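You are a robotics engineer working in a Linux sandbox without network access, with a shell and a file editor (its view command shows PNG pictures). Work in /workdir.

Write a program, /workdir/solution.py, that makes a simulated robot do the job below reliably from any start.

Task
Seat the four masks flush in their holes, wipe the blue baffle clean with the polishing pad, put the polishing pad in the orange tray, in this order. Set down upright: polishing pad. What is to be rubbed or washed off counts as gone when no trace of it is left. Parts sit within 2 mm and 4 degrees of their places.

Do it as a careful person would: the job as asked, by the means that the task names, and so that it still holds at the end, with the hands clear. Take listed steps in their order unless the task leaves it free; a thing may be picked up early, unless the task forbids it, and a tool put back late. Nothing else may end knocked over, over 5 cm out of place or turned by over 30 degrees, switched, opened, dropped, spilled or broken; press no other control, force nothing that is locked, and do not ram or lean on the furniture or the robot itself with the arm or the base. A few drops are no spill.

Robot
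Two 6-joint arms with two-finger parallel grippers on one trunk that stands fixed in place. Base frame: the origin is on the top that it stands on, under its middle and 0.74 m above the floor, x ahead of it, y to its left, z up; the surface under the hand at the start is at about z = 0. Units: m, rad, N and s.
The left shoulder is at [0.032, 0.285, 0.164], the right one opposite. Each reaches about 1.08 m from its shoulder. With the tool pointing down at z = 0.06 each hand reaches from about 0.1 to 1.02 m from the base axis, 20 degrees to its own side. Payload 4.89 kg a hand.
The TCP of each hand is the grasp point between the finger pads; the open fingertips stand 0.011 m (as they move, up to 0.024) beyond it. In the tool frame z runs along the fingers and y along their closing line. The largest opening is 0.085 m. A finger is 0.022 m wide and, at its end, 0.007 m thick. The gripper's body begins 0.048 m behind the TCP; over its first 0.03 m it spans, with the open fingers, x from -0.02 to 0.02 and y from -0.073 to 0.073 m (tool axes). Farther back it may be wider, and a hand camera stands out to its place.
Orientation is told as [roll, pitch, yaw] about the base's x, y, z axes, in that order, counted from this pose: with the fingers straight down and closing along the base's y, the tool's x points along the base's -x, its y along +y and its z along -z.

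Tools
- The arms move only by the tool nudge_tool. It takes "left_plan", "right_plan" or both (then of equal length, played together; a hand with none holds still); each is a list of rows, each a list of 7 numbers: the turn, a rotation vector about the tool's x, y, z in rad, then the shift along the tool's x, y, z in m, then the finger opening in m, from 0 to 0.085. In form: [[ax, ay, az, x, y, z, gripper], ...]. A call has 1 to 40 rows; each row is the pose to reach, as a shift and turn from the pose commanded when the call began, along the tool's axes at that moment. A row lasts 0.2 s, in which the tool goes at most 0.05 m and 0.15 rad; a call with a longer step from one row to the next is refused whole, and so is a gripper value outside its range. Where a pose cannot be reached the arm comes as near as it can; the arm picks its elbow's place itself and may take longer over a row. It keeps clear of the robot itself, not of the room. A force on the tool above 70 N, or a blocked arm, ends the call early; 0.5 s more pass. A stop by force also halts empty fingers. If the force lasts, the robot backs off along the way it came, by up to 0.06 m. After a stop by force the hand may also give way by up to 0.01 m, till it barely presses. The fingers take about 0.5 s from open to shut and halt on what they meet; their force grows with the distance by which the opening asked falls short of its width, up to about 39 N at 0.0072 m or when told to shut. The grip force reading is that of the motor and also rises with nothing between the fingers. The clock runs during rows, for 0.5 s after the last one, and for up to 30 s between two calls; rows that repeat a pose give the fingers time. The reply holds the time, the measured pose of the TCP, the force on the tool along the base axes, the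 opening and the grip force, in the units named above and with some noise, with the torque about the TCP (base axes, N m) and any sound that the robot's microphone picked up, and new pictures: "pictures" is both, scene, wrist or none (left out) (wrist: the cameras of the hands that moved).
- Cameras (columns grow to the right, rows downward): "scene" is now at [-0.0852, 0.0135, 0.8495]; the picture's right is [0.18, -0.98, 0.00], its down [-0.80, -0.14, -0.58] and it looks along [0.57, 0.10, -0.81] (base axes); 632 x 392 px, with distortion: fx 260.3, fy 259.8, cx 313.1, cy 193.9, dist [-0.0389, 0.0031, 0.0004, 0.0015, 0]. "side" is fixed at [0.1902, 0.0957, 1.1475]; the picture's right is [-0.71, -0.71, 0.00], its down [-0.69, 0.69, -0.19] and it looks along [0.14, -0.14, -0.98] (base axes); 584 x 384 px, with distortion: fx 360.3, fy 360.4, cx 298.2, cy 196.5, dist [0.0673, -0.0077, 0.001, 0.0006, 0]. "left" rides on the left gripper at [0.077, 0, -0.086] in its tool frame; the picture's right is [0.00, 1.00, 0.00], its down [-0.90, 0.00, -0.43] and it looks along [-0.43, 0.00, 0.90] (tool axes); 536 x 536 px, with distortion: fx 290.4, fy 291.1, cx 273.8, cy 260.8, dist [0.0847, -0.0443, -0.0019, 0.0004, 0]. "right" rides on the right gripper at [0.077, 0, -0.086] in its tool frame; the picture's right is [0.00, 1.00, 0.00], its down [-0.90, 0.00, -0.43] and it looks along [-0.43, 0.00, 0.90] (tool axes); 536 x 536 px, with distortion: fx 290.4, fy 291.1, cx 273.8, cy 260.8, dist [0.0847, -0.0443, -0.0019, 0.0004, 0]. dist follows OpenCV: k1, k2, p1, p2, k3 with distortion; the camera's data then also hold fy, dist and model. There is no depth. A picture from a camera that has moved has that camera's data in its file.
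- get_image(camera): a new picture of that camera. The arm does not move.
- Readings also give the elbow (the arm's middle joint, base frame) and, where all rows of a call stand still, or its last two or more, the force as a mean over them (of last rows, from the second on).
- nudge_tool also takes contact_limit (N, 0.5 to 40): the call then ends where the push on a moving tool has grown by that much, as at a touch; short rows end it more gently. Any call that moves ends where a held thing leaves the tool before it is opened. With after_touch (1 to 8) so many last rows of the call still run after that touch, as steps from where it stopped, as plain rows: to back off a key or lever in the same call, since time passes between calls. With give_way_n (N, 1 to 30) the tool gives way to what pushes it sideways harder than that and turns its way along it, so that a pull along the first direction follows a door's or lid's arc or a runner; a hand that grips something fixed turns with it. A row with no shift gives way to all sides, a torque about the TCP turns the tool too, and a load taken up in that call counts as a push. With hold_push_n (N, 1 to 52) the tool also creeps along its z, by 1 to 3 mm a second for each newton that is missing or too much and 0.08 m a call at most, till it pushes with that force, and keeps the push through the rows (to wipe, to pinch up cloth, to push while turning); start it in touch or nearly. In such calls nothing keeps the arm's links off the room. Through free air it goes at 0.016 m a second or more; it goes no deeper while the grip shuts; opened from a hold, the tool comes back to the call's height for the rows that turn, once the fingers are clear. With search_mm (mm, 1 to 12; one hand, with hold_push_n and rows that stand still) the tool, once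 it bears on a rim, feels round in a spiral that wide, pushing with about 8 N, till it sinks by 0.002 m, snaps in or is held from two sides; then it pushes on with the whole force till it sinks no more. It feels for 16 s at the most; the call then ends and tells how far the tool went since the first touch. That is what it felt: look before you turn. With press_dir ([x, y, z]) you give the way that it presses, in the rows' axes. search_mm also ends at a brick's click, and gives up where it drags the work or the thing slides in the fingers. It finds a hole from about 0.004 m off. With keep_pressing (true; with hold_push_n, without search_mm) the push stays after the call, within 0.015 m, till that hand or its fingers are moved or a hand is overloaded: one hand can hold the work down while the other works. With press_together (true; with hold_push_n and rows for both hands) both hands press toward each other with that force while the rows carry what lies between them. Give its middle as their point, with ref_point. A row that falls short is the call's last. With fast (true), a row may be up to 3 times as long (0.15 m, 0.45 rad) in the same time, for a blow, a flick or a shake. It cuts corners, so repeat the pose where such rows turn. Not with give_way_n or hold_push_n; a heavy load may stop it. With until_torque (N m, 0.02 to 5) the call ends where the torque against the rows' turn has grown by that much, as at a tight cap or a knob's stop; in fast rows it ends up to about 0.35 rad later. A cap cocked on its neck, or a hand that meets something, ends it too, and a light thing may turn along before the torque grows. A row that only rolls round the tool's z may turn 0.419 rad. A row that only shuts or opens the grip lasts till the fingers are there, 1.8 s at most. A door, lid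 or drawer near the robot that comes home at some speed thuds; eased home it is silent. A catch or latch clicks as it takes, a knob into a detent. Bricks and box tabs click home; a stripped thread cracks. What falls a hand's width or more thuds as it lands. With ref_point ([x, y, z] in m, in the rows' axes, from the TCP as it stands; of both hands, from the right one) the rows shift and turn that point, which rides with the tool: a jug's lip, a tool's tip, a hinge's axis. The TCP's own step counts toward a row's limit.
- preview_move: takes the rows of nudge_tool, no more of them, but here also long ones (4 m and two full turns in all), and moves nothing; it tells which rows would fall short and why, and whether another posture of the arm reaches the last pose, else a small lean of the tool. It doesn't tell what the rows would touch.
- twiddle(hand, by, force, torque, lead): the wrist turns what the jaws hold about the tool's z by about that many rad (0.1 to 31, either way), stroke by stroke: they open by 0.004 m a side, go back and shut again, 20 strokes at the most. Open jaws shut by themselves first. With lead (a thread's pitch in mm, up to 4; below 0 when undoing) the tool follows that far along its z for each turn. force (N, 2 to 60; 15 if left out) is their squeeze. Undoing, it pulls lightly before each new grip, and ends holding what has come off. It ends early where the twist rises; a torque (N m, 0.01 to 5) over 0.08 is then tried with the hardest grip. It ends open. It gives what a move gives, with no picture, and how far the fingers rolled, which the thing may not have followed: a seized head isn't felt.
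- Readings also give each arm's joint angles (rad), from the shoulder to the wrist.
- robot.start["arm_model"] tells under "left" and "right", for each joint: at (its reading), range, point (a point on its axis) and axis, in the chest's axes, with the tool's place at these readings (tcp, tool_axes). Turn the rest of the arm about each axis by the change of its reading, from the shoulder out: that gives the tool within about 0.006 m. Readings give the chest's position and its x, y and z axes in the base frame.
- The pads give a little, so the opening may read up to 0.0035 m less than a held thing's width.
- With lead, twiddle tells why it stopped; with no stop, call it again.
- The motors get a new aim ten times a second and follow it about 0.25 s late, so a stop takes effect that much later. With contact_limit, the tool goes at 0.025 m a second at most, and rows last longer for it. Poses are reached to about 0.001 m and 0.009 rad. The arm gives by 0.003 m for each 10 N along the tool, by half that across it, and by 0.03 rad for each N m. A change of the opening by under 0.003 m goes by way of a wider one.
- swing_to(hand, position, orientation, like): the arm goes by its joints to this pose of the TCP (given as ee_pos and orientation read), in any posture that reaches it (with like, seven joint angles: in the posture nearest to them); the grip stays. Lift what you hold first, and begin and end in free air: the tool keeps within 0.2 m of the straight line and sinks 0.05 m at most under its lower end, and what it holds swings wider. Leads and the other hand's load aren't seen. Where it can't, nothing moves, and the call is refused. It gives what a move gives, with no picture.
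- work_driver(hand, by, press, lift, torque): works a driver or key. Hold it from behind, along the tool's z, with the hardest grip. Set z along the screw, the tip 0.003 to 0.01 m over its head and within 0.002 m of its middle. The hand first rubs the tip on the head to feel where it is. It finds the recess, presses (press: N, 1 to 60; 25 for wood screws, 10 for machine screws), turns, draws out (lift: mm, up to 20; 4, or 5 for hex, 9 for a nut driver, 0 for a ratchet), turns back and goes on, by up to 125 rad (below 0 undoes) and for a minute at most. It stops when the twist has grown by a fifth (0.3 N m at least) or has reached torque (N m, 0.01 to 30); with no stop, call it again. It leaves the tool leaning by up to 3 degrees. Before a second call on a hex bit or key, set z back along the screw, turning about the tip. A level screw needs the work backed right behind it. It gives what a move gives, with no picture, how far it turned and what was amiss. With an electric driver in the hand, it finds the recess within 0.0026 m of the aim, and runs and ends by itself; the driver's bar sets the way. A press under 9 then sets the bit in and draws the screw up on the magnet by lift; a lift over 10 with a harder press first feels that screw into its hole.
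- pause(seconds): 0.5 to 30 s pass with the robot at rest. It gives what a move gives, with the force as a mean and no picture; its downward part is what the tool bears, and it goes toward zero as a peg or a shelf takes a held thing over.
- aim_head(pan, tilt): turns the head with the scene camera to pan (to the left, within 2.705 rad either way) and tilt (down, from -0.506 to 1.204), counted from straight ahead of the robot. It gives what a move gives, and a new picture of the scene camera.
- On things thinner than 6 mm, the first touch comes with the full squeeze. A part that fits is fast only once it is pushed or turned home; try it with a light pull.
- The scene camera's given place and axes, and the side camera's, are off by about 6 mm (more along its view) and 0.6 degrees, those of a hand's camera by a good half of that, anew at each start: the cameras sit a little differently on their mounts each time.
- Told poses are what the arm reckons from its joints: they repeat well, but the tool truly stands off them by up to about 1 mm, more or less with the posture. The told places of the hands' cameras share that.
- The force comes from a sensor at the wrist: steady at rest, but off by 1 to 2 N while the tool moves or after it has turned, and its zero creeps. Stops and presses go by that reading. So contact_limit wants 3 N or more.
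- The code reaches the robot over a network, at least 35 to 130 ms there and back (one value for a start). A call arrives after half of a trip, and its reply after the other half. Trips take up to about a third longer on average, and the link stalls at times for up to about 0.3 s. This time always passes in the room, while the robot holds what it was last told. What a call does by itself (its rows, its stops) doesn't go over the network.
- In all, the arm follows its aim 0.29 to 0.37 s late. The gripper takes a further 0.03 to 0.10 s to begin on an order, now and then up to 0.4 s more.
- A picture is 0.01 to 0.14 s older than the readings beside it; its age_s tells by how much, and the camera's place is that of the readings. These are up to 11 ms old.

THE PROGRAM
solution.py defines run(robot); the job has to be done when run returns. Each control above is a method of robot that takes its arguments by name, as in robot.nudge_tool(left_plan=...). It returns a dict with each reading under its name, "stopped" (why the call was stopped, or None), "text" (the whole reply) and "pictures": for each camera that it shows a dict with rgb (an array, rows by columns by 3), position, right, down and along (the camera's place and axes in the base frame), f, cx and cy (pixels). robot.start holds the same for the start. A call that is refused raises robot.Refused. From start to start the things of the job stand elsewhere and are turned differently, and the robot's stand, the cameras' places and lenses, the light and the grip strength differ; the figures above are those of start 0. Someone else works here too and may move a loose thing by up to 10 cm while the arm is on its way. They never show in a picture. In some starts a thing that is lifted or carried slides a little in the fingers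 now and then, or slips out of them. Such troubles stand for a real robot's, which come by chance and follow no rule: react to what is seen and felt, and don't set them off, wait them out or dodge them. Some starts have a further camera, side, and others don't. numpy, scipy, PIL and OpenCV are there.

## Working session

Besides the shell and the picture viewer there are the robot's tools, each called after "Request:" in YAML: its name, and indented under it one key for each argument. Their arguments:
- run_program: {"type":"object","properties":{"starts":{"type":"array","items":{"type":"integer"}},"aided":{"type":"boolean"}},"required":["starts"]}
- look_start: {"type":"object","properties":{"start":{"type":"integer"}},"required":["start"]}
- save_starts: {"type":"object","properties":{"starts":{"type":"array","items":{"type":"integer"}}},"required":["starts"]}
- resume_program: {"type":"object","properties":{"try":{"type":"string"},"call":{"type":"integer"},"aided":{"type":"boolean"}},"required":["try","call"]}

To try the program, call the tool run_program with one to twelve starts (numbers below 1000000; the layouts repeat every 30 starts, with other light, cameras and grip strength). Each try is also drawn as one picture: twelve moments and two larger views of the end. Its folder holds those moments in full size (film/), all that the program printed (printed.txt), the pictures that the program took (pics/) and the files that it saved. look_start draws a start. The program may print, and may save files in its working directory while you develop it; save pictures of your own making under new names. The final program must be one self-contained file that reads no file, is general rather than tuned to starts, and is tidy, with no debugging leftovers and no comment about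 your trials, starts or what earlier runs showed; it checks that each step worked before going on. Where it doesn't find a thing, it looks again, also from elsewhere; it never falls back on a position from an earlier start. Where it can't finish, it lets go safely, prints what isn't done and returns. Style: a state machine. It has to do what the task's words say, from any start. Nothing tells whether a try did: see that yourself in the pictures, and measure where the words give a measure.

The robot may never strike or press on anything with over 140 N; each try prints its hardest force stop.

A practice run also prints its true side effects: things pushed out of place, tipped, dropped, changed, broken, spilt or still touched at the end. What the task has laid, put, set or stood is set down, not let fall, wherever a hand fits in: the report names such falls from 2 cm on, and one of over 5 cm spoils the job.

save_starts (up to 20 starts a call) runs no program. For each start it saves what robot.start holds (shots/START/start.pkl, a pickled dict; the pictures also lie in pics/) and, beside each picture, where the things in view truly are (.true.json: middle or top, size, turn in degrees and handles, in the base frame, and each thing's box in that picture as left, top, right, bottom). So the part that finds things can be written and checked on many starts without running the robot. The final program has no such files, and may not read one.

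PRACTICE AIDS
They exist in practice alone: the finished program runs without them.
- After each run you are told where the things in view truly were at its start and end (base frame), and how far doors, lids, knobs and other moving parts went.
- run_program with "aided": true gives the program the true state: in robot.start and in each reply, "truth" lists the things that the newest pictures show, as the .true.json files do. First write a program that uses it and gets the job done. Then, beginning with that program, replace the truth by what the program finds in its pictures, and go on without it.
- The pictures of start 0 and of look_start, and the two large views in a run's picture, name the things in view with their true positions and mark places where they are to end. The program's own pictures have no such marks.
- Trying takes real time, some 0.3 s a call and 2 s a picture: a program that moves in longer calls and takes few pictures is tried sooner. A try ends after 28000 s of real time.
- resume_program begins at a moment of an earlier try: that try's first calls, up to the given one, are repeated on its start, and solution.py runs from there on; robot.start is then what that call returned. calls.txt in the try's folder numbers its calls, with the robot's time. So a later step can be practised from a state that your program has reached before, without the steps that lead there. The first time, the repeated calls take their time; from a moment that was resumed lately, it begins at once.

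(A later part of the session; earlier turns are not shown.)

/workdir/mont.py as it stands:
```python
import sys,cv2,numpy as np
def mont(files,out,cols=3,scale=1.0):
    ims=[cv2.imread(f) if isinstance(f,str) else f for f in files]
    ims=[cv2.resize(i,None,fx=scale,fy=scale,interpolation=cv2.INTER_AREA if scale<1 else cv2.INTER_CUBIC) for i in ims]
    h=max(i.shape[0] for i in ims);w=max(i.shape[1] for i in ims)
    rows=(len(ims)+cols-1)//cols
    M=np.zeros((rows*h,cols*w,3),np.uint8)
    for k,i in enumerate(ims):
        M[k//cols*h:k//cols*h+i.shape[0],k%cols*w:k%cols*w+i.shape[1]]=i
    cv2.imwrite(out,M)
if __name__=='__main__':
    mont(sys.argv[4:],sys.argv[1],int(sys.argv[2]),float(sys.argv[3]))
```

View /workdir/v/b.png

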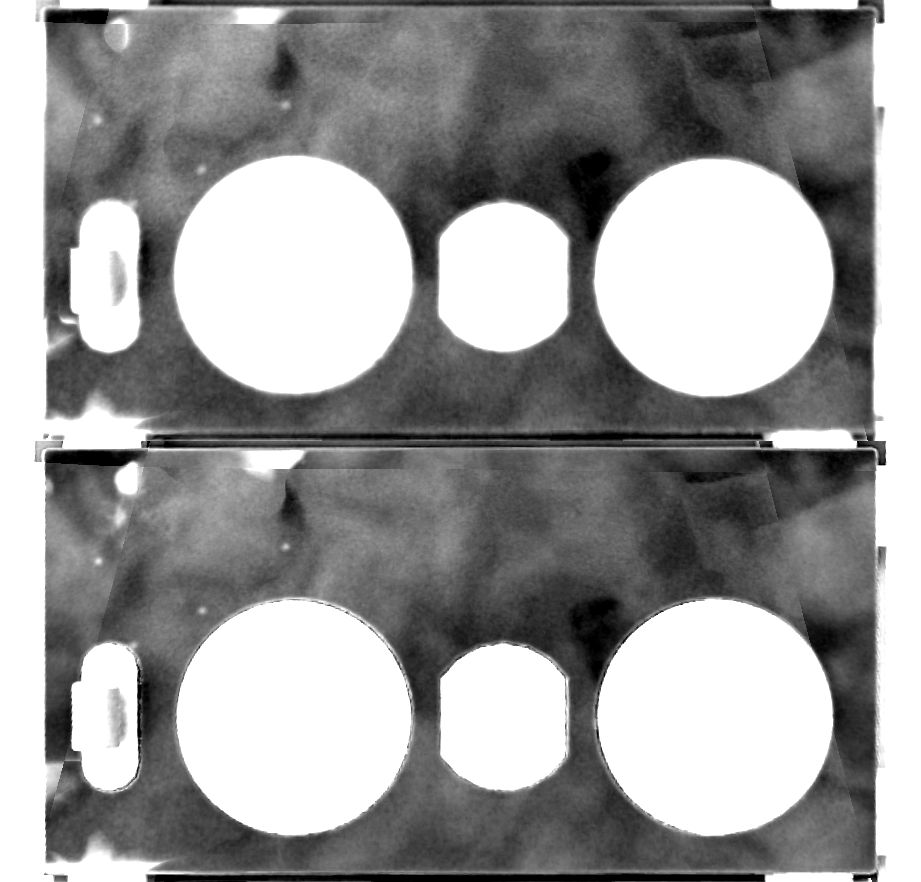

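Request:
run_program:
  starts: [20022,21133,22244,23355,24466,25577,26688,27799,28910,30021,31132,32243]

```text
start 20022: the program ran to its end; ended at 1405 s after 648 calls; force stops 0; side effects: none; picture: runs/025_start20022/film.png
truly, at the start (base frame, m): woofer mask middle [0.244, 0.383, 0.014], turned -116.0 degrees; woofer mask middle [0.435, 0.378, 0.014], turned -59.0 degrees; tweeter mask middle [0.24, -0.255, 0.014], turned -55.0 degrees; port mask middle [0.191, -0.38, 0.013], turned -105.0 degrees; polishing pad middle [0.371, -0.26, 0.03], turned -76.0 degrees; blue baffle middle [0.302, 0.035, 0.014], turned -90.0 degrees; orange tray top [0.365, -0.37, 0.004], turned -90.0 degrees; leaflet middle [0.58, -0.027, 0.133], turned -98.0 degrees; notebook middle [0.6, -0.435, 0.007], turned -6.0 degrees; orange tray middle [0.365, -0.37, 0.009], turned -90.0 degrees; pen pot middle [0.61, 0.535, 0.049], turned -90.0 degrees
truly, at the end (base frame, m): woofer mask middle [0.331, -0.049, 0.031], turned -116.0 degrees; woofer mask middle [0.331, 0.161, 0.031], turned -56.0 degrees; tweeter mask middle [0.33, 0.057, 0.031], turned -90.0 degrees; port mask middle [0.331, -0.14, 0.03], turned -90.0 degrees; polishing pad middle [0.365, -0.37, 0.034], turned -76.0 degrees; blue baffle middle [0.302, 0.035, 0.014], turned -90.0 degrees; orange tray top [0.365, -0.37, 0.004], turned -90.0 degrees; orange tray middle [0.365, -0.37, 0.009], turned -90.0 degrees; pen pot middle [0.61, 0.535, 0.049], turned -90.0 degrees; notebook middle [0.6, -0.435, 0.007], turned -6.0 degrees
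the woofer mask bears on the rim; feeling for the hole
the tweeter mask is not where it was seen; looking again
locate: the port mask is not to be seen
locate: the port mask is not to be seen
locate: the port mask is not to be seen
locate: the port mask is not to be seen
locate: the port mask is not to be seen
locate: the port mask is not to be seen
locate: the port mask is not to be seen
locate: the port mask is not to be seen
locate: the port mask is not to be seen
locate: the port mask is not to be seen
locate: the port mask is not to be seen
locate: the port mask is not to be seen
locate: the port mask is not to be seen
locate: the port mask is not to be seen
locate: the port mask is not to be seen
locate: the port mask is not to be seen
Done: masks seated, baffle clean, pad upright in the tray.

start 21133: the program ran to its end; ended at 401 s after 177 calls; force stops 0; side effects: none; picture: runs/025_start21133/film.png
truly, at the start (base frame, m): woofer mask middle [0.243, 0.383, 0.014], turned -108.0 degrees; woofer mask middle [0.447, 0.374, 0.014], turned -128.0 degrees; tweeter mask middle [0.226, -0.256, 0.014], turned -53.0 degrees; port mask middle [0.253, -0.394, 0.013], turned -104.0 degrees; polishing pad middle [0.361, -0.27, 0.03], turned -94.0 degrees; blue baffle middle [0.302, 0.035, 0.014], turned -90.0 degrees; orange tray top [0.365, -0.37, 0.004], turned -90.0 degrees; notebook middle [0.6, -0.435, 0.007], turned -6.0 degrees; leaflet middle [0.554, -0.075, 0.133], turned -89.0 degrees; orange tray middle [0.365, -0.37, 0.009], turned -90.0 degrees
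truly, at the end (base frame, m): woofer mask middle [0.331, -0.048, 0.031], turned -108.0 degrees; woofer mask middle [0.33, 0.162, 0.031], turned -128.0 degrees; tweeter mask middle [0.33, 0.057, 0.031], turned -90.0 degrees; port mask middle [0.329, -0.14, 0.03], turned -90.0 degrees; polishing pad middle [0.365, -0.369, 0.034], turned -138.0 degrees; blue baffle middle [0.302, 0.035, 0.014], turned -90.0 degrees; orange tray top [0.365, -0.37, 0.004], turned -90.0 degrees; orange tray middle [0.365, -0.37, 0.009], turned -90.0 degrees; pen pot middle [0.61, 0.535, 0.049], turned -90.0 degrees; notebook middle [0.6, -0.435, 0.007], turned -6.0 degrees; leaflet middle [0.554, -0.075, 0.133], turned -89.0 degrees
Done: masks seated, baffle clean, pad upright in the tray.

start 22244: the program ran to its end; ended at 429 s after 196 calls; force stops 0; side effects: none; picture: runs/025_start22244/film.png
truly, at the start (base frame, m): woofer mask middle [0.236, 0.372, 0.014], turned -77.0 degrees; woofer mask middle [0.425, 0.331, 0.014], turned -101.0 degrees; tweeter mask middle [0.262, -0.253, 0.014], turned -58.0 degrees; port mask middle [0.229, -0.351, 0.013], turned -126.0 degrees; polishing pad middle [0.381, -0.258, 0.03], turned -75.0 degrees; blue baffle middle [0.302, 0.035, 0.014], turned -90.0 degrees; orange tray top [0.365, -0.37, 0.004], turned -90.0 degrees; notebook middle [0.6, -0.435, 0.007], turned -6.0 degrees; leaflet middle [0.564, -0.026, 0.133], turned -93.0 degrees; orange tray middle [0.365, -0.37, 0.009], turned -90.0 degrees
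truly, at the end (base frame, m): woofer mask middle [0.331, -0.048, 0.031], turned -77.0 degrees; woofer mask middle [0.33, 0.161, 0.031], turned -101.0 degrees; tweeter mask middle [0.33, 0.057, 0.031], turned -90.0 degrees; port mask middle [0.33, -0.14, 0.03], turned -90.0 degrees; polishing pad middle [0.363, -0.369, 0.034], turned -75.0 degrees; blue baffle middle [0.302, 0.035, 0.014], turned -90.0 degrees; orange tray top [0.365, -0.37, 0.004], turned -90.0 degrees; orange tray middle [0.365, -0.37, 0.009], turned -90.0 degrees; pen pot middle [0.61, 0.535, 0.049], turned -90.0 degrees; notebook middle [0.6, -0.435, 0.007], turned -6.0 degrees
grip: the fingers did not shut on the tweeter mask
Done: masks seated, baffle clean, pad upright in the tray.

start 23355: the program ran to its end; ended at 400 s after 185 calls; force stops 0; side effects: none; picture: runs/025_start23355/film.png
truly, at the start (base frame, m): woofer mask middle [0.236, 0.38, 0.014], turned -89.0 degrees; woofer mask middle [0.419, 0.37, 0.014], turned -55.0 degrees; tweeter mask middle [0.23, -0.26, 0.014], turned -67.0 degrees; port mask middle [0.225, -0.347, 0.013], turned -90.0 degrees; polishing pad middle [0.411, -0.253, 0.03], turned -88.0 degrees; blue baffle middle [0.302, 0.035, 0.014], turned -90.0 degrees; orange tray top [0.365, -0.37, 0.004], turned -90.0 degrees; leaflet middle [0.534, 0.058, 0.133], turned -90.0 degrees; notebook middle [0.6, -0.435, 0.007], turned -6.0 degrees; orange tray middle [0.365, -0.37, 0.009], turned -90.0 degrees
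truly, at the end (base frame, m): woofer mask middle [0.331, -0.049, 0.031], turned -86.0 degrees; woofer mask middle [0.331, 0.161, 0.031], turned -55.0 degrees; tweeter mask middle [0.331, 0.056, 0.031], turned -90.0 degrees; port mask middle [0.33, -0.14, 0.03], turned -90.0 degrees; polishing pad middle [0.364, -0.366, 0.034], turned -118.0 degrees; blue baffle middle [0.302, 0.035, 0.014], turned -90.0 degrees; orange tray top [0.365, -0.37, 0.004], turned -90.0 degrees; orange tray middle [0.365, -0.37, 0.009], turned -90.0 degrees; pen pot middle [0.61, 0.535, 0.049], turned -90.0 degrees; notebook middle [0.6, -0.435, 0.007], turned -6.0 degrees
the tweeter mask bears on the rim; feeling for the hole
Done: masks seated, baffle clean, pad upright in the tray.

start 24466: the program ran to its end; ended at 404 s after 181 calls; force stops 0; side effects: none; picture: runs/025_start24466/film.png
truly, at the start (base frame, m): woofer mask middle [0.261, 0.389, 0.014], turned -97.0 degrees; woofer mask middle [0.428, 0.357, 0.014], turned -124.0 degrees; tweeter mask middle [0.238, -0.258, 0.014], turned -52.0 degrees; port mask middle [0.241, -0.367, 0.013], turned -127.0 degrees; polishing pad middle [0.39, -0.237, 0.03], turned -83.0 degrees; blue baffle middle [0.302, 0.035, 0.014], turned -90.0 degrees; orange tray top [0.365, -0.37, 0.004], turned -90.0 degrees; leaflet middle [0.559, 0.042, 0.133], turned -84.0 degrees; notebook middle [0.6, -0.435, 0.007], turned -6.0 degrees; orange tray middle [0.365, -0.37, 0.009], turned -90.0 degrees
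truly, at the end (base frame, m): woofer mask middle [0.331, -0.048, 0.031], turned -98.0 degrees; woofer mask middle [0.331, 0.162, 0.031], turned -124.0 degrees; tweeter mask middle [0.331, 0.056, 0.031], turned -90.0 degrees; port mask middle [0.33, -0.14, 0.03], turned -90.0 degrees; polishing pad middle [0.362, -0.367, 0.034], turned -82.0 degrees; blue baffle middle [0.302, 0.035, 0.014], turned -90.0 degrees; orange tray top [0.365, -0.37, 0.004], turned -90.0 degrees; orange tray middle [0.365, -0.37, 0.009], turned -90.0 degrees; pen pot middle [0.61, 0.535, 0.049], turned -90.0 degrees; notebook middle [0.6, -0.435, 0.007], turned -6.0 degrees
the tweeter mask bears on the rim; feeling for the hole
Done: masks seated, baffle clean, pad upright in the tray.

start 25577: the program ran to its end; ended at 431 s after 200 calls; force stops 0; side effects: none; picture: runs/025_start25577/film.png
truly, at the start (base frame, m): woofer mask middle [0.254, 0.35, 0.014], turned -99.0 degrees; woofer mask middle [0.499, 0.335, 0.014], turned -73.0 degrees; tweeter mask middle [0.24, -0.255, 0.014], turned -55.0 degrees; port mask middle [0.128, -0.224, 0.013], turned -125.0 degrees; polishing pad middle [0.355, -0.264, 0.03], turned -86.0 degrees; blue baffle middle [0.302, 0.035, 0.014], turned -90.0 degrees; orange tray top [0.365, -0.37, 0.004], turned -90.0 degrees; leaflet middle [0.579, -0.046, 0.133], turned -82.0 degrees; orange tray middle [0.365, -0.37, 0.009], turned -90.0 degrees; notebook middle [0.6, -0.435, 0.007], turned -6.0 degrees
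truly, at the end (base frame, m): woofer mask middle [0.33, -0.049, 0.031], turned -99.0 degrees; woofer mask middle [0.33, 0.162, 0.031], turned -73.0 degrees; tweeter mask middle [0.331, 0.057, 0.031], turned -90.0 degrees; port mask middle [0.33, -0.14, 0.03], turned -90.0 degrees; polishing pad middle [0.363, -0.37, 0.034], turned -132.0 degrees; blue baffle middle [0.302, 0.035, 0.014], turned -90.0 degrees; orange tray top [0.365, -0.37, 0.004], turned -90.0 degrees; orange tray middle [0.365, -0.37, 0.009], turned -90.0 degrees; pen pot middle [0.61, 0.535, 0.049], turned -90.0 degrees; notebook middle [0.6, -0.435, 0.007], turned -6.0 degrees
grip: the fingers did not shut on the woofer mask
Done: masks seated, baffle clean, pad upright in the tray.

start 26688: the program ran to its end; ended at 409 s after 189 calls; force stops 0; side effects: none; picture: runs/025_start26688/film.png
truly, at the start (base frame, m): woofer mask middle [0.204, 0.363, 0.014], turned -70.0 degrees; woofer mask middle [0.394, 0.367, 0.014], turned -114.0 degrees; tweeter mask middle [0.24, -0.255, 0.014], turned -55.0 degrees; port mask middle [0.139, -0.275, 0.013], turned -90.0 degrees; polishing pad middle [0.418, -0.253, 0.03], turned -85.0 degrees; blue baffle middle [0.302, 0.035, 0.014], turned -90.0 degrees; orange tray top [0.365, -0.37, 0.004], turned -90.0 degrees; leaflet middle [0.559, -0.009, 0.133], turned -90.0 degrees; notebook middle [0.6, -0.435, 0.007], turned -6.0 degrees; pen pot middle [0.61, 0.535, 0.049], turned -90.0 degrees; orange tray middle [0.365, -0.37, 0.009], turned -90.0 degrees
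truly, at the end (base frame, m): woofer mask middle [0.33, -0.048, 0.031], turned -71.0 degrees; woofer mask middle [0.33, 0.161, 0.031], turned -110.0 degrees; tweeter mask middle [0.331, 0.057, 0.031], turned -90.0 degrees; port mask middle [0.33, -0.14, 0.03], turned -90.0 degrees; polishing pad middle [0.363, -0.368, 0.034], turned -84.0 degrees; blue baffle middle [0.302, 0.035, 0.014], turned -90.0 degrees; orange tray top [0.365, -0.37, 0.004], turned -90.0 degrees; orange tray middle [0.365, -0.37, 0.009], turned -90.0 degrees; notebook middle [0.6, -0.435, 0.007], turned -6.0 degrees
Done: masks seated, baffle clean, pad upright in the tray.

start 27799: the program ran to its end; ended at 447 s after 201 calls; force stops 0; side effects: none; picture: runs/025_start27799/film.png
truly, at the start (base frame, m): woofer mask middle [0.234, 0.389, 0.014], turned -124.0 degrees; woofer mask middle [0.455, 0.379, 0.014], turned -78.0 degrees; tweeter mask middle [0.251, -0.255, 0.014], turned -59.0 degrees; port mask middle [0.156, -0.266, 0.013], turned -148.0 degrees; polishing pad middle [0.414, -0.268, 0.03], turned -94.0 degrees; blue baffle middle [0.302, 0.035, 0.014], turned -90.0 degrees; orange tray top [0.365, -0.37, 0.004], turned -90.0 degrees; leaflet middle [0.607, -0.083, 0.133], turned -92.0 degrees; orange tray middle [0.365, -0.37, 0.009], turned -90.0 degrees; notebook middle [0.6, -0.435, 0.007], turned -6.0 degrees; pen pot middle [0.61, 0.535, 0.049], turned -90.0 degrees
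truly, at the end (base frame, m): woofer mask middle [0.33, -0.048, 0.031], turned -125.0 degrees; woofer mask middle [0.33, 0.162, 0.031], turned -78.0 degrees; tweeter mask middle [0.33, 0.057, 0.031], turned -90.0 degrees; port mask middle [0.33, -0.14, 0.03], turned -90.0 degrees; polishing pad middle [0.361, -0.367, 0.034], turned -104.0 degrees; blue baffle middle [0.302, 0.035, 0.014], turned -90.0 degrees; orange tray top [0.365, -0.37, 0.004], turned -90.0 degrees; orange tray middle [0.365, -0.37, 0.009], turned -90.0 degrees; pen pot middle [0.61, 0.535, 0.049], turned -90.0 degrees; notebook middle [0.6, -0.435, 0.007], turned -6.0 degrees
wipe: the polishing pad met something on its way
put_back: the polishing pad has left the fingers
Done: masks seated, baffle clean, pad upright in the tray.

start 28910: the program ran to its end; ended at 415 s after 187 calls; force stops 0; side effects: none; picture: runs/025_start28910/film.png
truly, at the start (base frame, m): woofer mask middle [0.19, 0.34, 0.014], turned -88.0 degrees; woofer mask middle [0.376, 0.35, 0.014], turned -91.0 degrees; tweeter mask middle [0.223, -0.271, 0.014], turned -80.0 degrees; port mask middle [0.214, -0.371, 0.013], turned -92.0 degrees; polishing pad middle [0.38, -0.263, 0.03], turned -78.0 degrees; blue baffle middle [0.302, 0.035, 0.014], turned -90.0 degrees; orange tray top [0.365, -0.37, 0.004], turned -90.0 degrees; leaflet middle [0.593, -0.004, 0.133], turned -96.0 degrees; notebook middle [0.6, -0.435, 0.007], turned -6.0 degrees; orange tray middle [0.365, -0.37, 0.009], turned -90.0 degrees
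truly, at the end (base frame, m): woofer mask middle [0.33, -0.049, 0.031], turned -88.0 degrees; woofer mask middle [0.33, 0.162, 0.031], turned -91.0 degrees; tweeter mask middle [0.331, 0.057, 0.031], turned -90.0 degrees; port mask middle [0.331, -0.14, 0.03], turned -91.0 degrees; polishing pad middle [0.363, -0.37, 0.034], turned -123.0 degrees; blue baffle middle [0.302, 0.035, 0.014], turned -90.0 degrees; orange tray top [0.365, -0.37, 0.004], turned -90.0 degrees; orange tray middle [0.365, -0.37, 0.009], turned -90.0 degrees; pen pot middle [0.61, 0.535, 0.049], turned -90.0 degrees; notebook middle [0.6, -0.435, 0.007], turned -6.0 degrees
Done: masks seated, baffle clean, pad upright in the tray.

start 30021: the program ran to its end; ended at 412 s after 187 calls; force stops 0; side effects: none; picture: runs/025_start30021/film.png
truly, at the start (base frame, m): woofer mask middle [0.204, 0.357, 0.014], turned -90.0 degrees; woofer mask middle [0.35, 0.402, 0.014], turned -85.0 degrees; tweeter mask middle [0.186, -0.255, 0.014], turned -65.0 degrees; port mask middle [0.229, -0.376, 0.013], turned -105.0 degrees; polishing pad middle [0.386, -0.251, 0.03], turned -120.0 degrees; blue baffle middle [0.302, 0.035, 0.014], turned -90.0 degrees; orange tray top [0.365, -0.37, 0.004], turned -90.0 degrees; leaflet middle [0.538, 0.041, 0.133], turned -90.0 degrees; orange tray middle [0.365, -0.37, 0.009], turned -90.0 degrees; notebook middle [0.6, -0.435, 0.007], turned -6.0 degrees
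truly, at the end (base frame, m): woofer mask middle [0.33, 0.161, 0.031], turned -90.0 degrees; woofer mask middle [0.33, -0.049, 0.031], turned -78.0 degrees; tweeter mask middle [0.33, 0.057, 0.031], turned -90.0 degrees; port mask middle [0.33, -0.14, 0.03], turned -90.0 degrees; polishing pad middle [0.363, -0.37, 0.034], turned -120.0 degrees; blue baffle middle [0.302, 0.035, 0.014], turned -90.0 degrees; orange tray top [0.365, -0.37, 0.004], turned -90.0 degrees; orange tray middle [0.365, -0.37, 0.009], turned -90.0 degrees; pen pot middle [0.61, 0.535, 0.049], turned -90.0 degrees; notebook middle [0.6, -0.435, 0.007], turned -6.0 degrees
the woofer mask bears on the rim; feeling for the hole
Done: masks seated, baffle clean, pad upright in the tray.

start 31132: the program ran to its end; ended at 386 s after 179 calls; force stops 0; side effects: none; picture: runs/025_start31132/film.png
truly, at the start (base frame, m): woofer mask middle [0.21, 0.385, 0.014], turned -74.0 degrees; woofer mask middle [0.394, 0.366, 0.014], turned -80.0 degrees; tweeter mask middle [0.231, -0.258, 0.014], turned -53.0 degrees; port mask middle [0.239, -0.359, 0.013], turned -114.0 degrees; polishing pad middle [0.393, -0.253, 0.03], turned -97.0 degrees; blue baffle middle [0.302, 0.035, 0.014], turned -90.0 degrees; orange tray top [0.365, -0.37, 0.004], turned -90.0 degrees; leaflet middle [0.569, 0.046, 0.133], turned -86.0 degrees; notebook middle [0.6, -0.435, 0.007], turned -6.0 degrees; orange tray middle [0.365, -0.37, 0.009], turned -90.0 degrees
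truly, at the end (base frame, m): woofer mask middle [0.33, -0.048, 0.031], turned -74.0 degrees; woofer mask middle [0.33, 0.162, 0.031], turned -80.0 degrees; tweeter mask middle [0.33, 0.057, 0.031], turned -90.0 degrees; port mask middle [0.33, -0.14, 0.03], turned -90.0 degrees; polishing pad middle [0.365, -0.369, 0.034], turned -111.0 degrees; blue baffle middle [0.302, 0.035, 0.014], turned -90.0 degrees; orange tray top [0.365, -0.37, 0.004], turned -90.0 degrees; orange tray middle [0.365, -0.37, 0.009], turned -90.0 degrees; pen pot middle [0.61, 0.535, 0.049], turned -90.0 degrees; notebook middle [0.6, -0.435, 0.007], turned -6.0 degrees
Done: masks seated, baffle clean, pad upright in the tray.

start 32243: the program ran to its end; ended at 411 s after 177 calls; force stops 0; side effects: none; picture: runs/025_start32243/film.png
truly, at the start (base frame, m): woofer mask middle [0.222, 0.376, 0.014], turned -114.0 degrees; woofer mask middle [0.393, 0.374, 0.014], turned -82.0 degrees; tweeter mask middle [0.219, -0.261, 0.014], turned -59.0 degrees; port mask middle [0.185, -0.372, 0.013], turned -95.0 degrees; polishing pad middle [0.397, -0.246, 0.03], turned -90.0 degrees; blue baffle middle [0.302, 0.035, 0.014], turned -90.0 degrees; orange tray top [0.365, -0.37, 0.004], turned -90.0 degrees; leaflet middle [0.596, 0.082, 0.133], turned -89.0 degrees; notebook middle [0.6, -0.435, 0.007], turned -6.0 degrees; orange tray middle [0.365, -0.37, 0.009], turned -90.0 degrees
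truly, at the end (base frame, m): woofer mask middle [0.331, -0.048, 0.031], turned -114.0 degrees; woofer mask middle [0.33, 0.162, 0.031], turned -82.0 degrees; tweeter mask middle [0.331, 0.056, 0.031], turned -90.0 degrees; port mask middle [0.33, -0.14, 0.03], turned -91.0 degrees; polishing pad middle [0.363, -0.37, 0.034], turned -135.0 degrees; blue baffle middle [0.302, 0.035, 0.014], turned -90.0 degrees; orange tray top [0.365, -0.37, 0.004], turned -90.0 degrees; orange tray middle [0.365, -0.37, 0.009], turned -90.0 degrees; notebook middle [0.6, -0.435, 0.007], turned -6.0 degrees
Done: masks seated, baffle clean, pad upright in the tray.
```

View /workdir/runs/025_start20022/film.png

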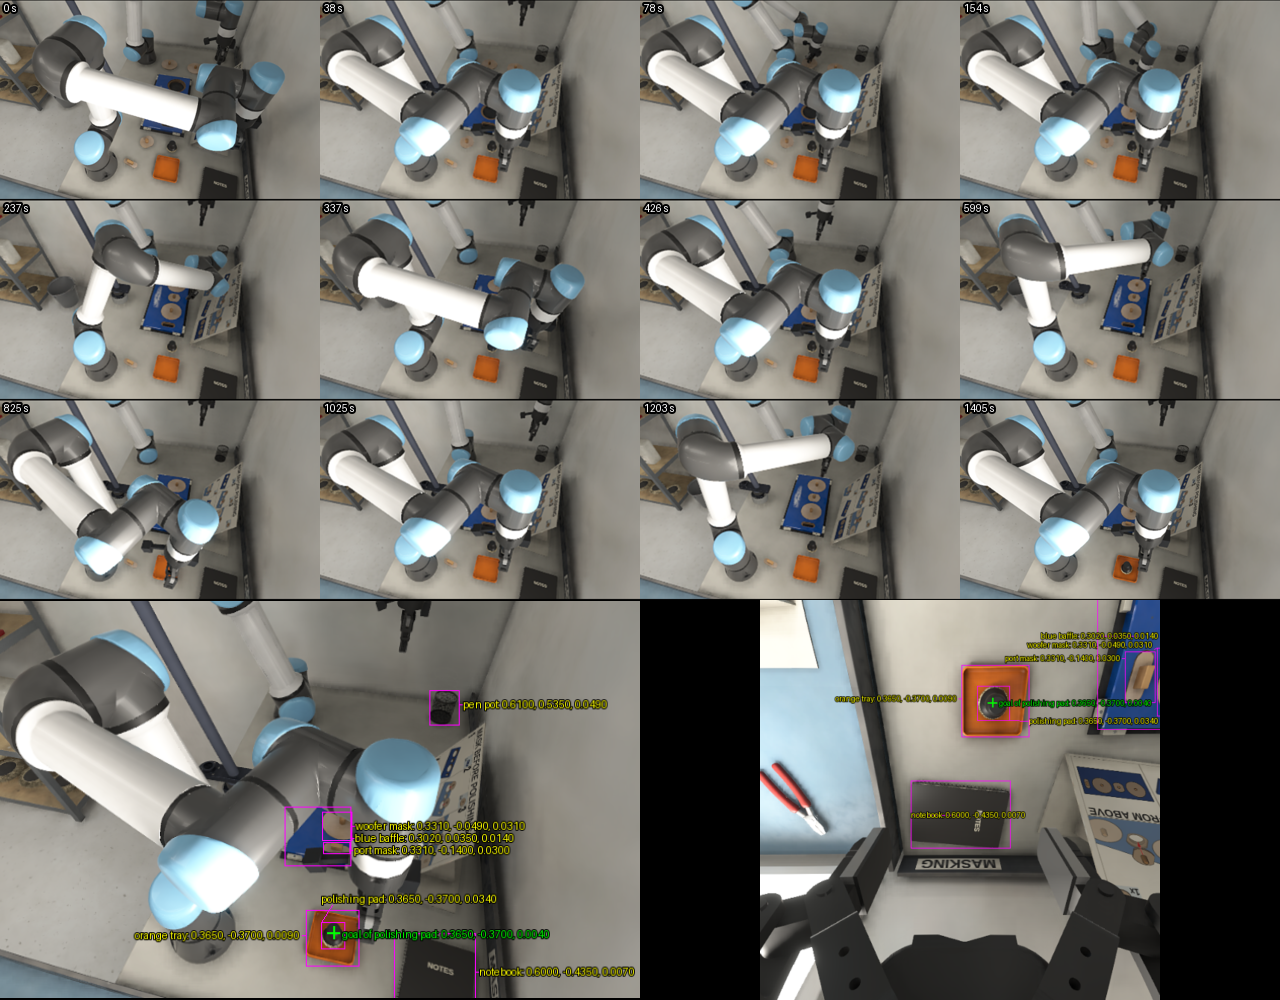

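```bash
cd /workdir && ls src && wc -l src/* && cat mk.sh && cat rl.py && ls runs/025_start20022/pics/*.png | wc -l && ls runs/025_start20022/pics/*.png | xargs -n1 basename | tr '\n' ' '
```

```text
a_parts.py
b_vision.py
c_arm.py
d_job.py
x_drop.py
x_misplace.py
x_tray.py
z_debug.py
  184 src/a_parts.py
  438 src/b_vision.py
  322 src/c_arm.py
  775 src/d_job.py
   38 src/x_drop.py
   17 src/x_misplace.py
   21 src/x_tray.py
   80 src/z_debug.py
 1875 total
#!/bin/bash
cd /workdir
cat src/a_parts.py src/b_vision.py src/c_arm.py src/d_job.py > core.py
if [ "$1" = final ]; then cp core.py solution.py; else cat core.py src/z_debug.py $1 > solution.py; fi
python3 -c "import solution"
from core import *
import pickle,json,glob,os,time,sys
from mont import mont
np.set_printoptions(precision=4,suppress=True,linewidth=220)
SH={s.name:s for s in (WOOFER,TWEETER,PORT,PAD,TRAY)}
class R:
    start=pickle.load(open('/workdir/shots/0/start.pkl','rb'))
    def get_image(s,camera): return {'pictures':{camera:s.cur}}
def fmt(t): return f"{t.shape.name[:5]} {(t.pose[:3]*1000).round(1)} {np.degrees(t.pose[3:]).round(1)} s{t.score:.2f}"
class Run:
    def __init__(s,d):
        if not os.path.isdir(d): d=glob.glob('/workdir/runs/'+d)[0]
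        s.d=d; s.meta=pickle.load(open(d+'/meta.pkl','rb')); s.job=Job(R())
        s.files=[f for f in sorted(glob.glob(d+'/pics/*.png'),key=lambda f:int(os.path.basename(f).split('_')[0])) if not os.path.basename(f).startswith('000')]
        s.files=s.files[-len(s.meta):]
    def idx(s,state,arm=None): return [i for i,m in enumerate(s.meta) if m['state']==state and arm in (None,m['arm'])]
    def view(s,i):
        m=s.meta[i]; job=s.job; p=json.load(open(s.files[i][:-3]+'json')); p['rgb']=cv2.imread(s.files[i])[...,::-1]
        arm=job.arm=[a for a in job.arms if a.name==m['arm']][0]
        arm.camera.mount=m['mount'].copy(); arm.camera.white=m['white']; job.link.readings=m['readings']; job.link.robot.cur=p
        arm.yaw=m['readings'][arm.name+'_orientation'][2]
        arm.grip=None
        if m['grip']: g=arm.grip=Grip.__new__(Grip); g.shape=SH[m['grip'][0]]; g.offset,g.turn=m['grip'][1:]
        arm.holes=job.holes=[Thing(sh,h) for sh,h in zip(MASKS,m['holes'])] or None
        job.bench.baffle=m['baffle']; job.hole=m['hole']; job.filled={k:job.holes[k] for k in m['filled']}
        v=arm.look(); v.raw=p['rgb']; return v
    def truth(s,i): return [t for t in s.meta[i]['truth'] or [] if 'centre' in t]
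def img(v): return np.ascontiguousarray(cv2.convertScaleAbs(v.rgb[...,::-1],alpha=200))
def draw(im,v,t,col=(0,255,0),k=1):
    for kind,p,n,w in (contours(t.shape,t.pose,v.origin) if t.shape.knob is not None else [(0,sampled(t.shape.outline,60)[0],0,0)]):
        for q in v.project(placed(p,t.pose)):
            if np.abs(q).max()<2000: cv2.circle(im,(int(round((q[0]+.5)*k-.5)),int(round((q[1]+.5)*k-.5))),0 if k<2 else 1,col,-1)
    return im
def crop(v,p,k=3,h=65,things=(),free=False):
    im=cv2.resize(cv2.convertScaleAbs(v.rgb[...,::-1],alpha=190),None,fx=k,fy=k,interpolation=cv2.INTER_CUBIC)
    for t,c in zip(things,[(0,255,0),(0,0,255),(255,0,255)]): draw(im,v,t,c,k=k)
    if free: cv2.drawContours(im,cv2.findContours(cv2.resize(v.free,None,fx=k,fy=k,interpolation=0),cv2.RETR_LIST,cv2.CHAIN_APPROX_NONE)[0],-1,(255,255,0),1)
    u=(np.clip(v.project(np.array(p[:3])),0,535)*k).astype(int); im=cv2.copyMakeBorder(im,h*k,h*k,h*k,h*k,0)
    return im[u[1]:u[1]+2*h*k,u[0]:u[0]+2*h*k].copy()
def true_thing(r,i,shape,near):
    ts=[t for t in r.truth(i) if t['name']==shape.name]
    if not ts: return None
    t=min(ts,key=lambda t:apart(t['centre'],near)); c=t['centre']
    th=Thing(shape,np.r_[c[:2],c[2]-{PORT:0.0078,PAD:0.0136}.get(shape,0.0085),np.radians(t['yaw']+90),0,0]); th.true_tilt=t['tilt']; return th
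def label(im,s): cv2.putText(im,s,(4,14),0,0.45,(0,0,0),3); cv2.putText(im,s,(4,14),0,0.45,(255,255,255),1); return im
def crop_edges(v,t,k=4,h=60,reach=2.5,at=None):
    im=cv2.resize(cv2.convertScaleAbs(v.rgb[...,::-1],alpha=190),None,fx=k,fy=k,interpolation=cv2.INTER_CUBIC); draw(im,v,t,k=k)
    for kind,p,n,w in contours(t.shape,t.pose,v.origin):
        seen,f,wh,ac=v.edges(kind,placed(p,t.pose),n@thing_axes(t.pose).T,reach)
        for q in wh[f]: cv2.circle(im,(int(round((q[0]+.5)*k-.5)),int(round((q[1]+.5)*k-.5))),1,(0,0,255),-1)
    u=(np.clip(v.project(t.pose[:3]),0,535)*k).astype(int); im=cv2.copyMakeBorder(im,h*k,h*k,h*k,h*k,0)
    return im[u[1]:u[1]+2*h*k,u[0]:u[0]+2*h*k].copy()
FLAT=np.array([.01,.01,.0003,.3,.002,.002])
282
000_left.png 000_right.png 000_scene.png 000_side.png 007_right.png 010_right.png 012_right.png 015_right.png 017_right.png 020_right.png 024_right.png 028_left.png 031_left.png 033_left.png 036_left.png 038_left.png 042_left.png 045_left.png 048_left.png 055_left.png 058_left.png 060_left.png 062_left.png 070_left.png 072_left.png 075_left.png 078_left.png 084_left.png 087_left.png 089_left.png 096_left.png 098_left.png 102_right.png 105_right.png 108_right.png 110_right.png 113_right.png 119_right.png 122_right.png 124_right.png 131_right.png 133_right.png 135_right.png 137_right.png 140_right.png 142_right.png 144_right.png 146_right.png 150_left.png 152_left.png 154_left.png 157_left.png 159_left.png 161_left.png 165_left.png 167_left.png 169_left.png 171_left.png 174_left.png 176_left.png 178_left.png 181_right.png 184_right.png 186_right.png 188_right.png 190_right.png 192_right.png 196_right.png 198_right.png 200_right.png 202_right.png 205_right.png 207_right.png 209_right.png 212_left.png 214_left.png 217_left.png 219_left.png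 221_left.png 223_left.png 226_left.png 229_left.png 231_left.png 233_left.png 235_left.png 237_left.png 239_left.png 243_right.png 245_right.png 247_right.png 249_right.png 251_right.png 253_right.png 257_right.png 259_right.png 261_right.png 263_right.png 265_right.png 268_right.png 270_right.png 273_left.png 275_left.png 277_left.png 279_left.png 281_left.png 284_left.png 287_left.png 289_left.png 291_left.png 293_left.png 295_left.png 297_left.png 300_left.png 303_right.png 305_right.png 307_right.png 309_right.png 311_right.png 313_right.png 317_right.png 319_right.png 321_right.png 323_right.png 325_right.png 327_right.png 329_right.png 333_left.png 335_left.png 337_left.png 339_left.png 341_left.png 343_left.png 346_left.png 349_left.png 351_left.png 353_left.png 355_left.png 357_left.png 359_left.png 362_right.png 364_right.png 366_right.png 369_right.png 371_right.png 373_right.png 376_right.png 378_right.png 380_right.png 382_right.png 384_right.png 387_right.png 389_right.png 392_left.png 394_left.png 396_left.png 398_left.png 400_left.png 402_left.png 405_left.png 408_left.png 410_left.png 412_left.png 414_left.png 416_left.png 418_left.png 421_right.png 423_right.png 425_right.png 427_right.png 430_right.png 432_right.png 435_right.png 437_right.png 439_right.png 441_right.png 443_right.png 445_right.png 447_right.png 450_left.png 453_left.png 455_left.png 457_left.png 459_left.png 461_left.png 464_left.png 466_left.png 468_left.png 470_left.png 472_left.png 474_left.png 477_left.png 480_right.png 482_right.png 484_right.png 486_right.png 488_right.png 490_right.png 493_right.png 495_right.png 497_right.png 499_right.png 502_right.png 504_right.png 506_right.png 509_left.png 511_left.png 513_left.png 515_left.png 517_left.png 519_left.png 522_left.png 524_left.png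 527_left.png 529_left.png 531_left.png 533_left.png 535_left.png 538_right.png 540_right.png 542_right.png 544_right.png 546_right.png 548_right.png 551_right.png 554_right.png 556_right.png 558_right.png 560_right.png 562_right.png 564_right.png 567_left.png 569_left.png 571_left.png 573_left.png 575_left.png 577_left.png 581_left.png 583_left.png 585_left.png 587_left.png 589_left.png 591_left.png 593_left.png 596_right.png 598_right.png 600_right.png 602_right.png 604_right.png 606_right.png 610_right.png 612_right.png 614_right.png 616_right.png 618_right.png 620_right.png 622_right.png 625_right.png 630_right.png 632_right.png 634_right.png 641_right.png 643_right.png 645_right.png 648_right.png 653_right.png 666_right.png 668_right.png 670_right.png 672_right.png 674_right.png 676_right.png 678_right.png 680_right.png 682_right.png 684_right.png 690_right.png 692_right.png 694_right.png 696_right.png 698_right.png 700_right.png 702_right.png 
```

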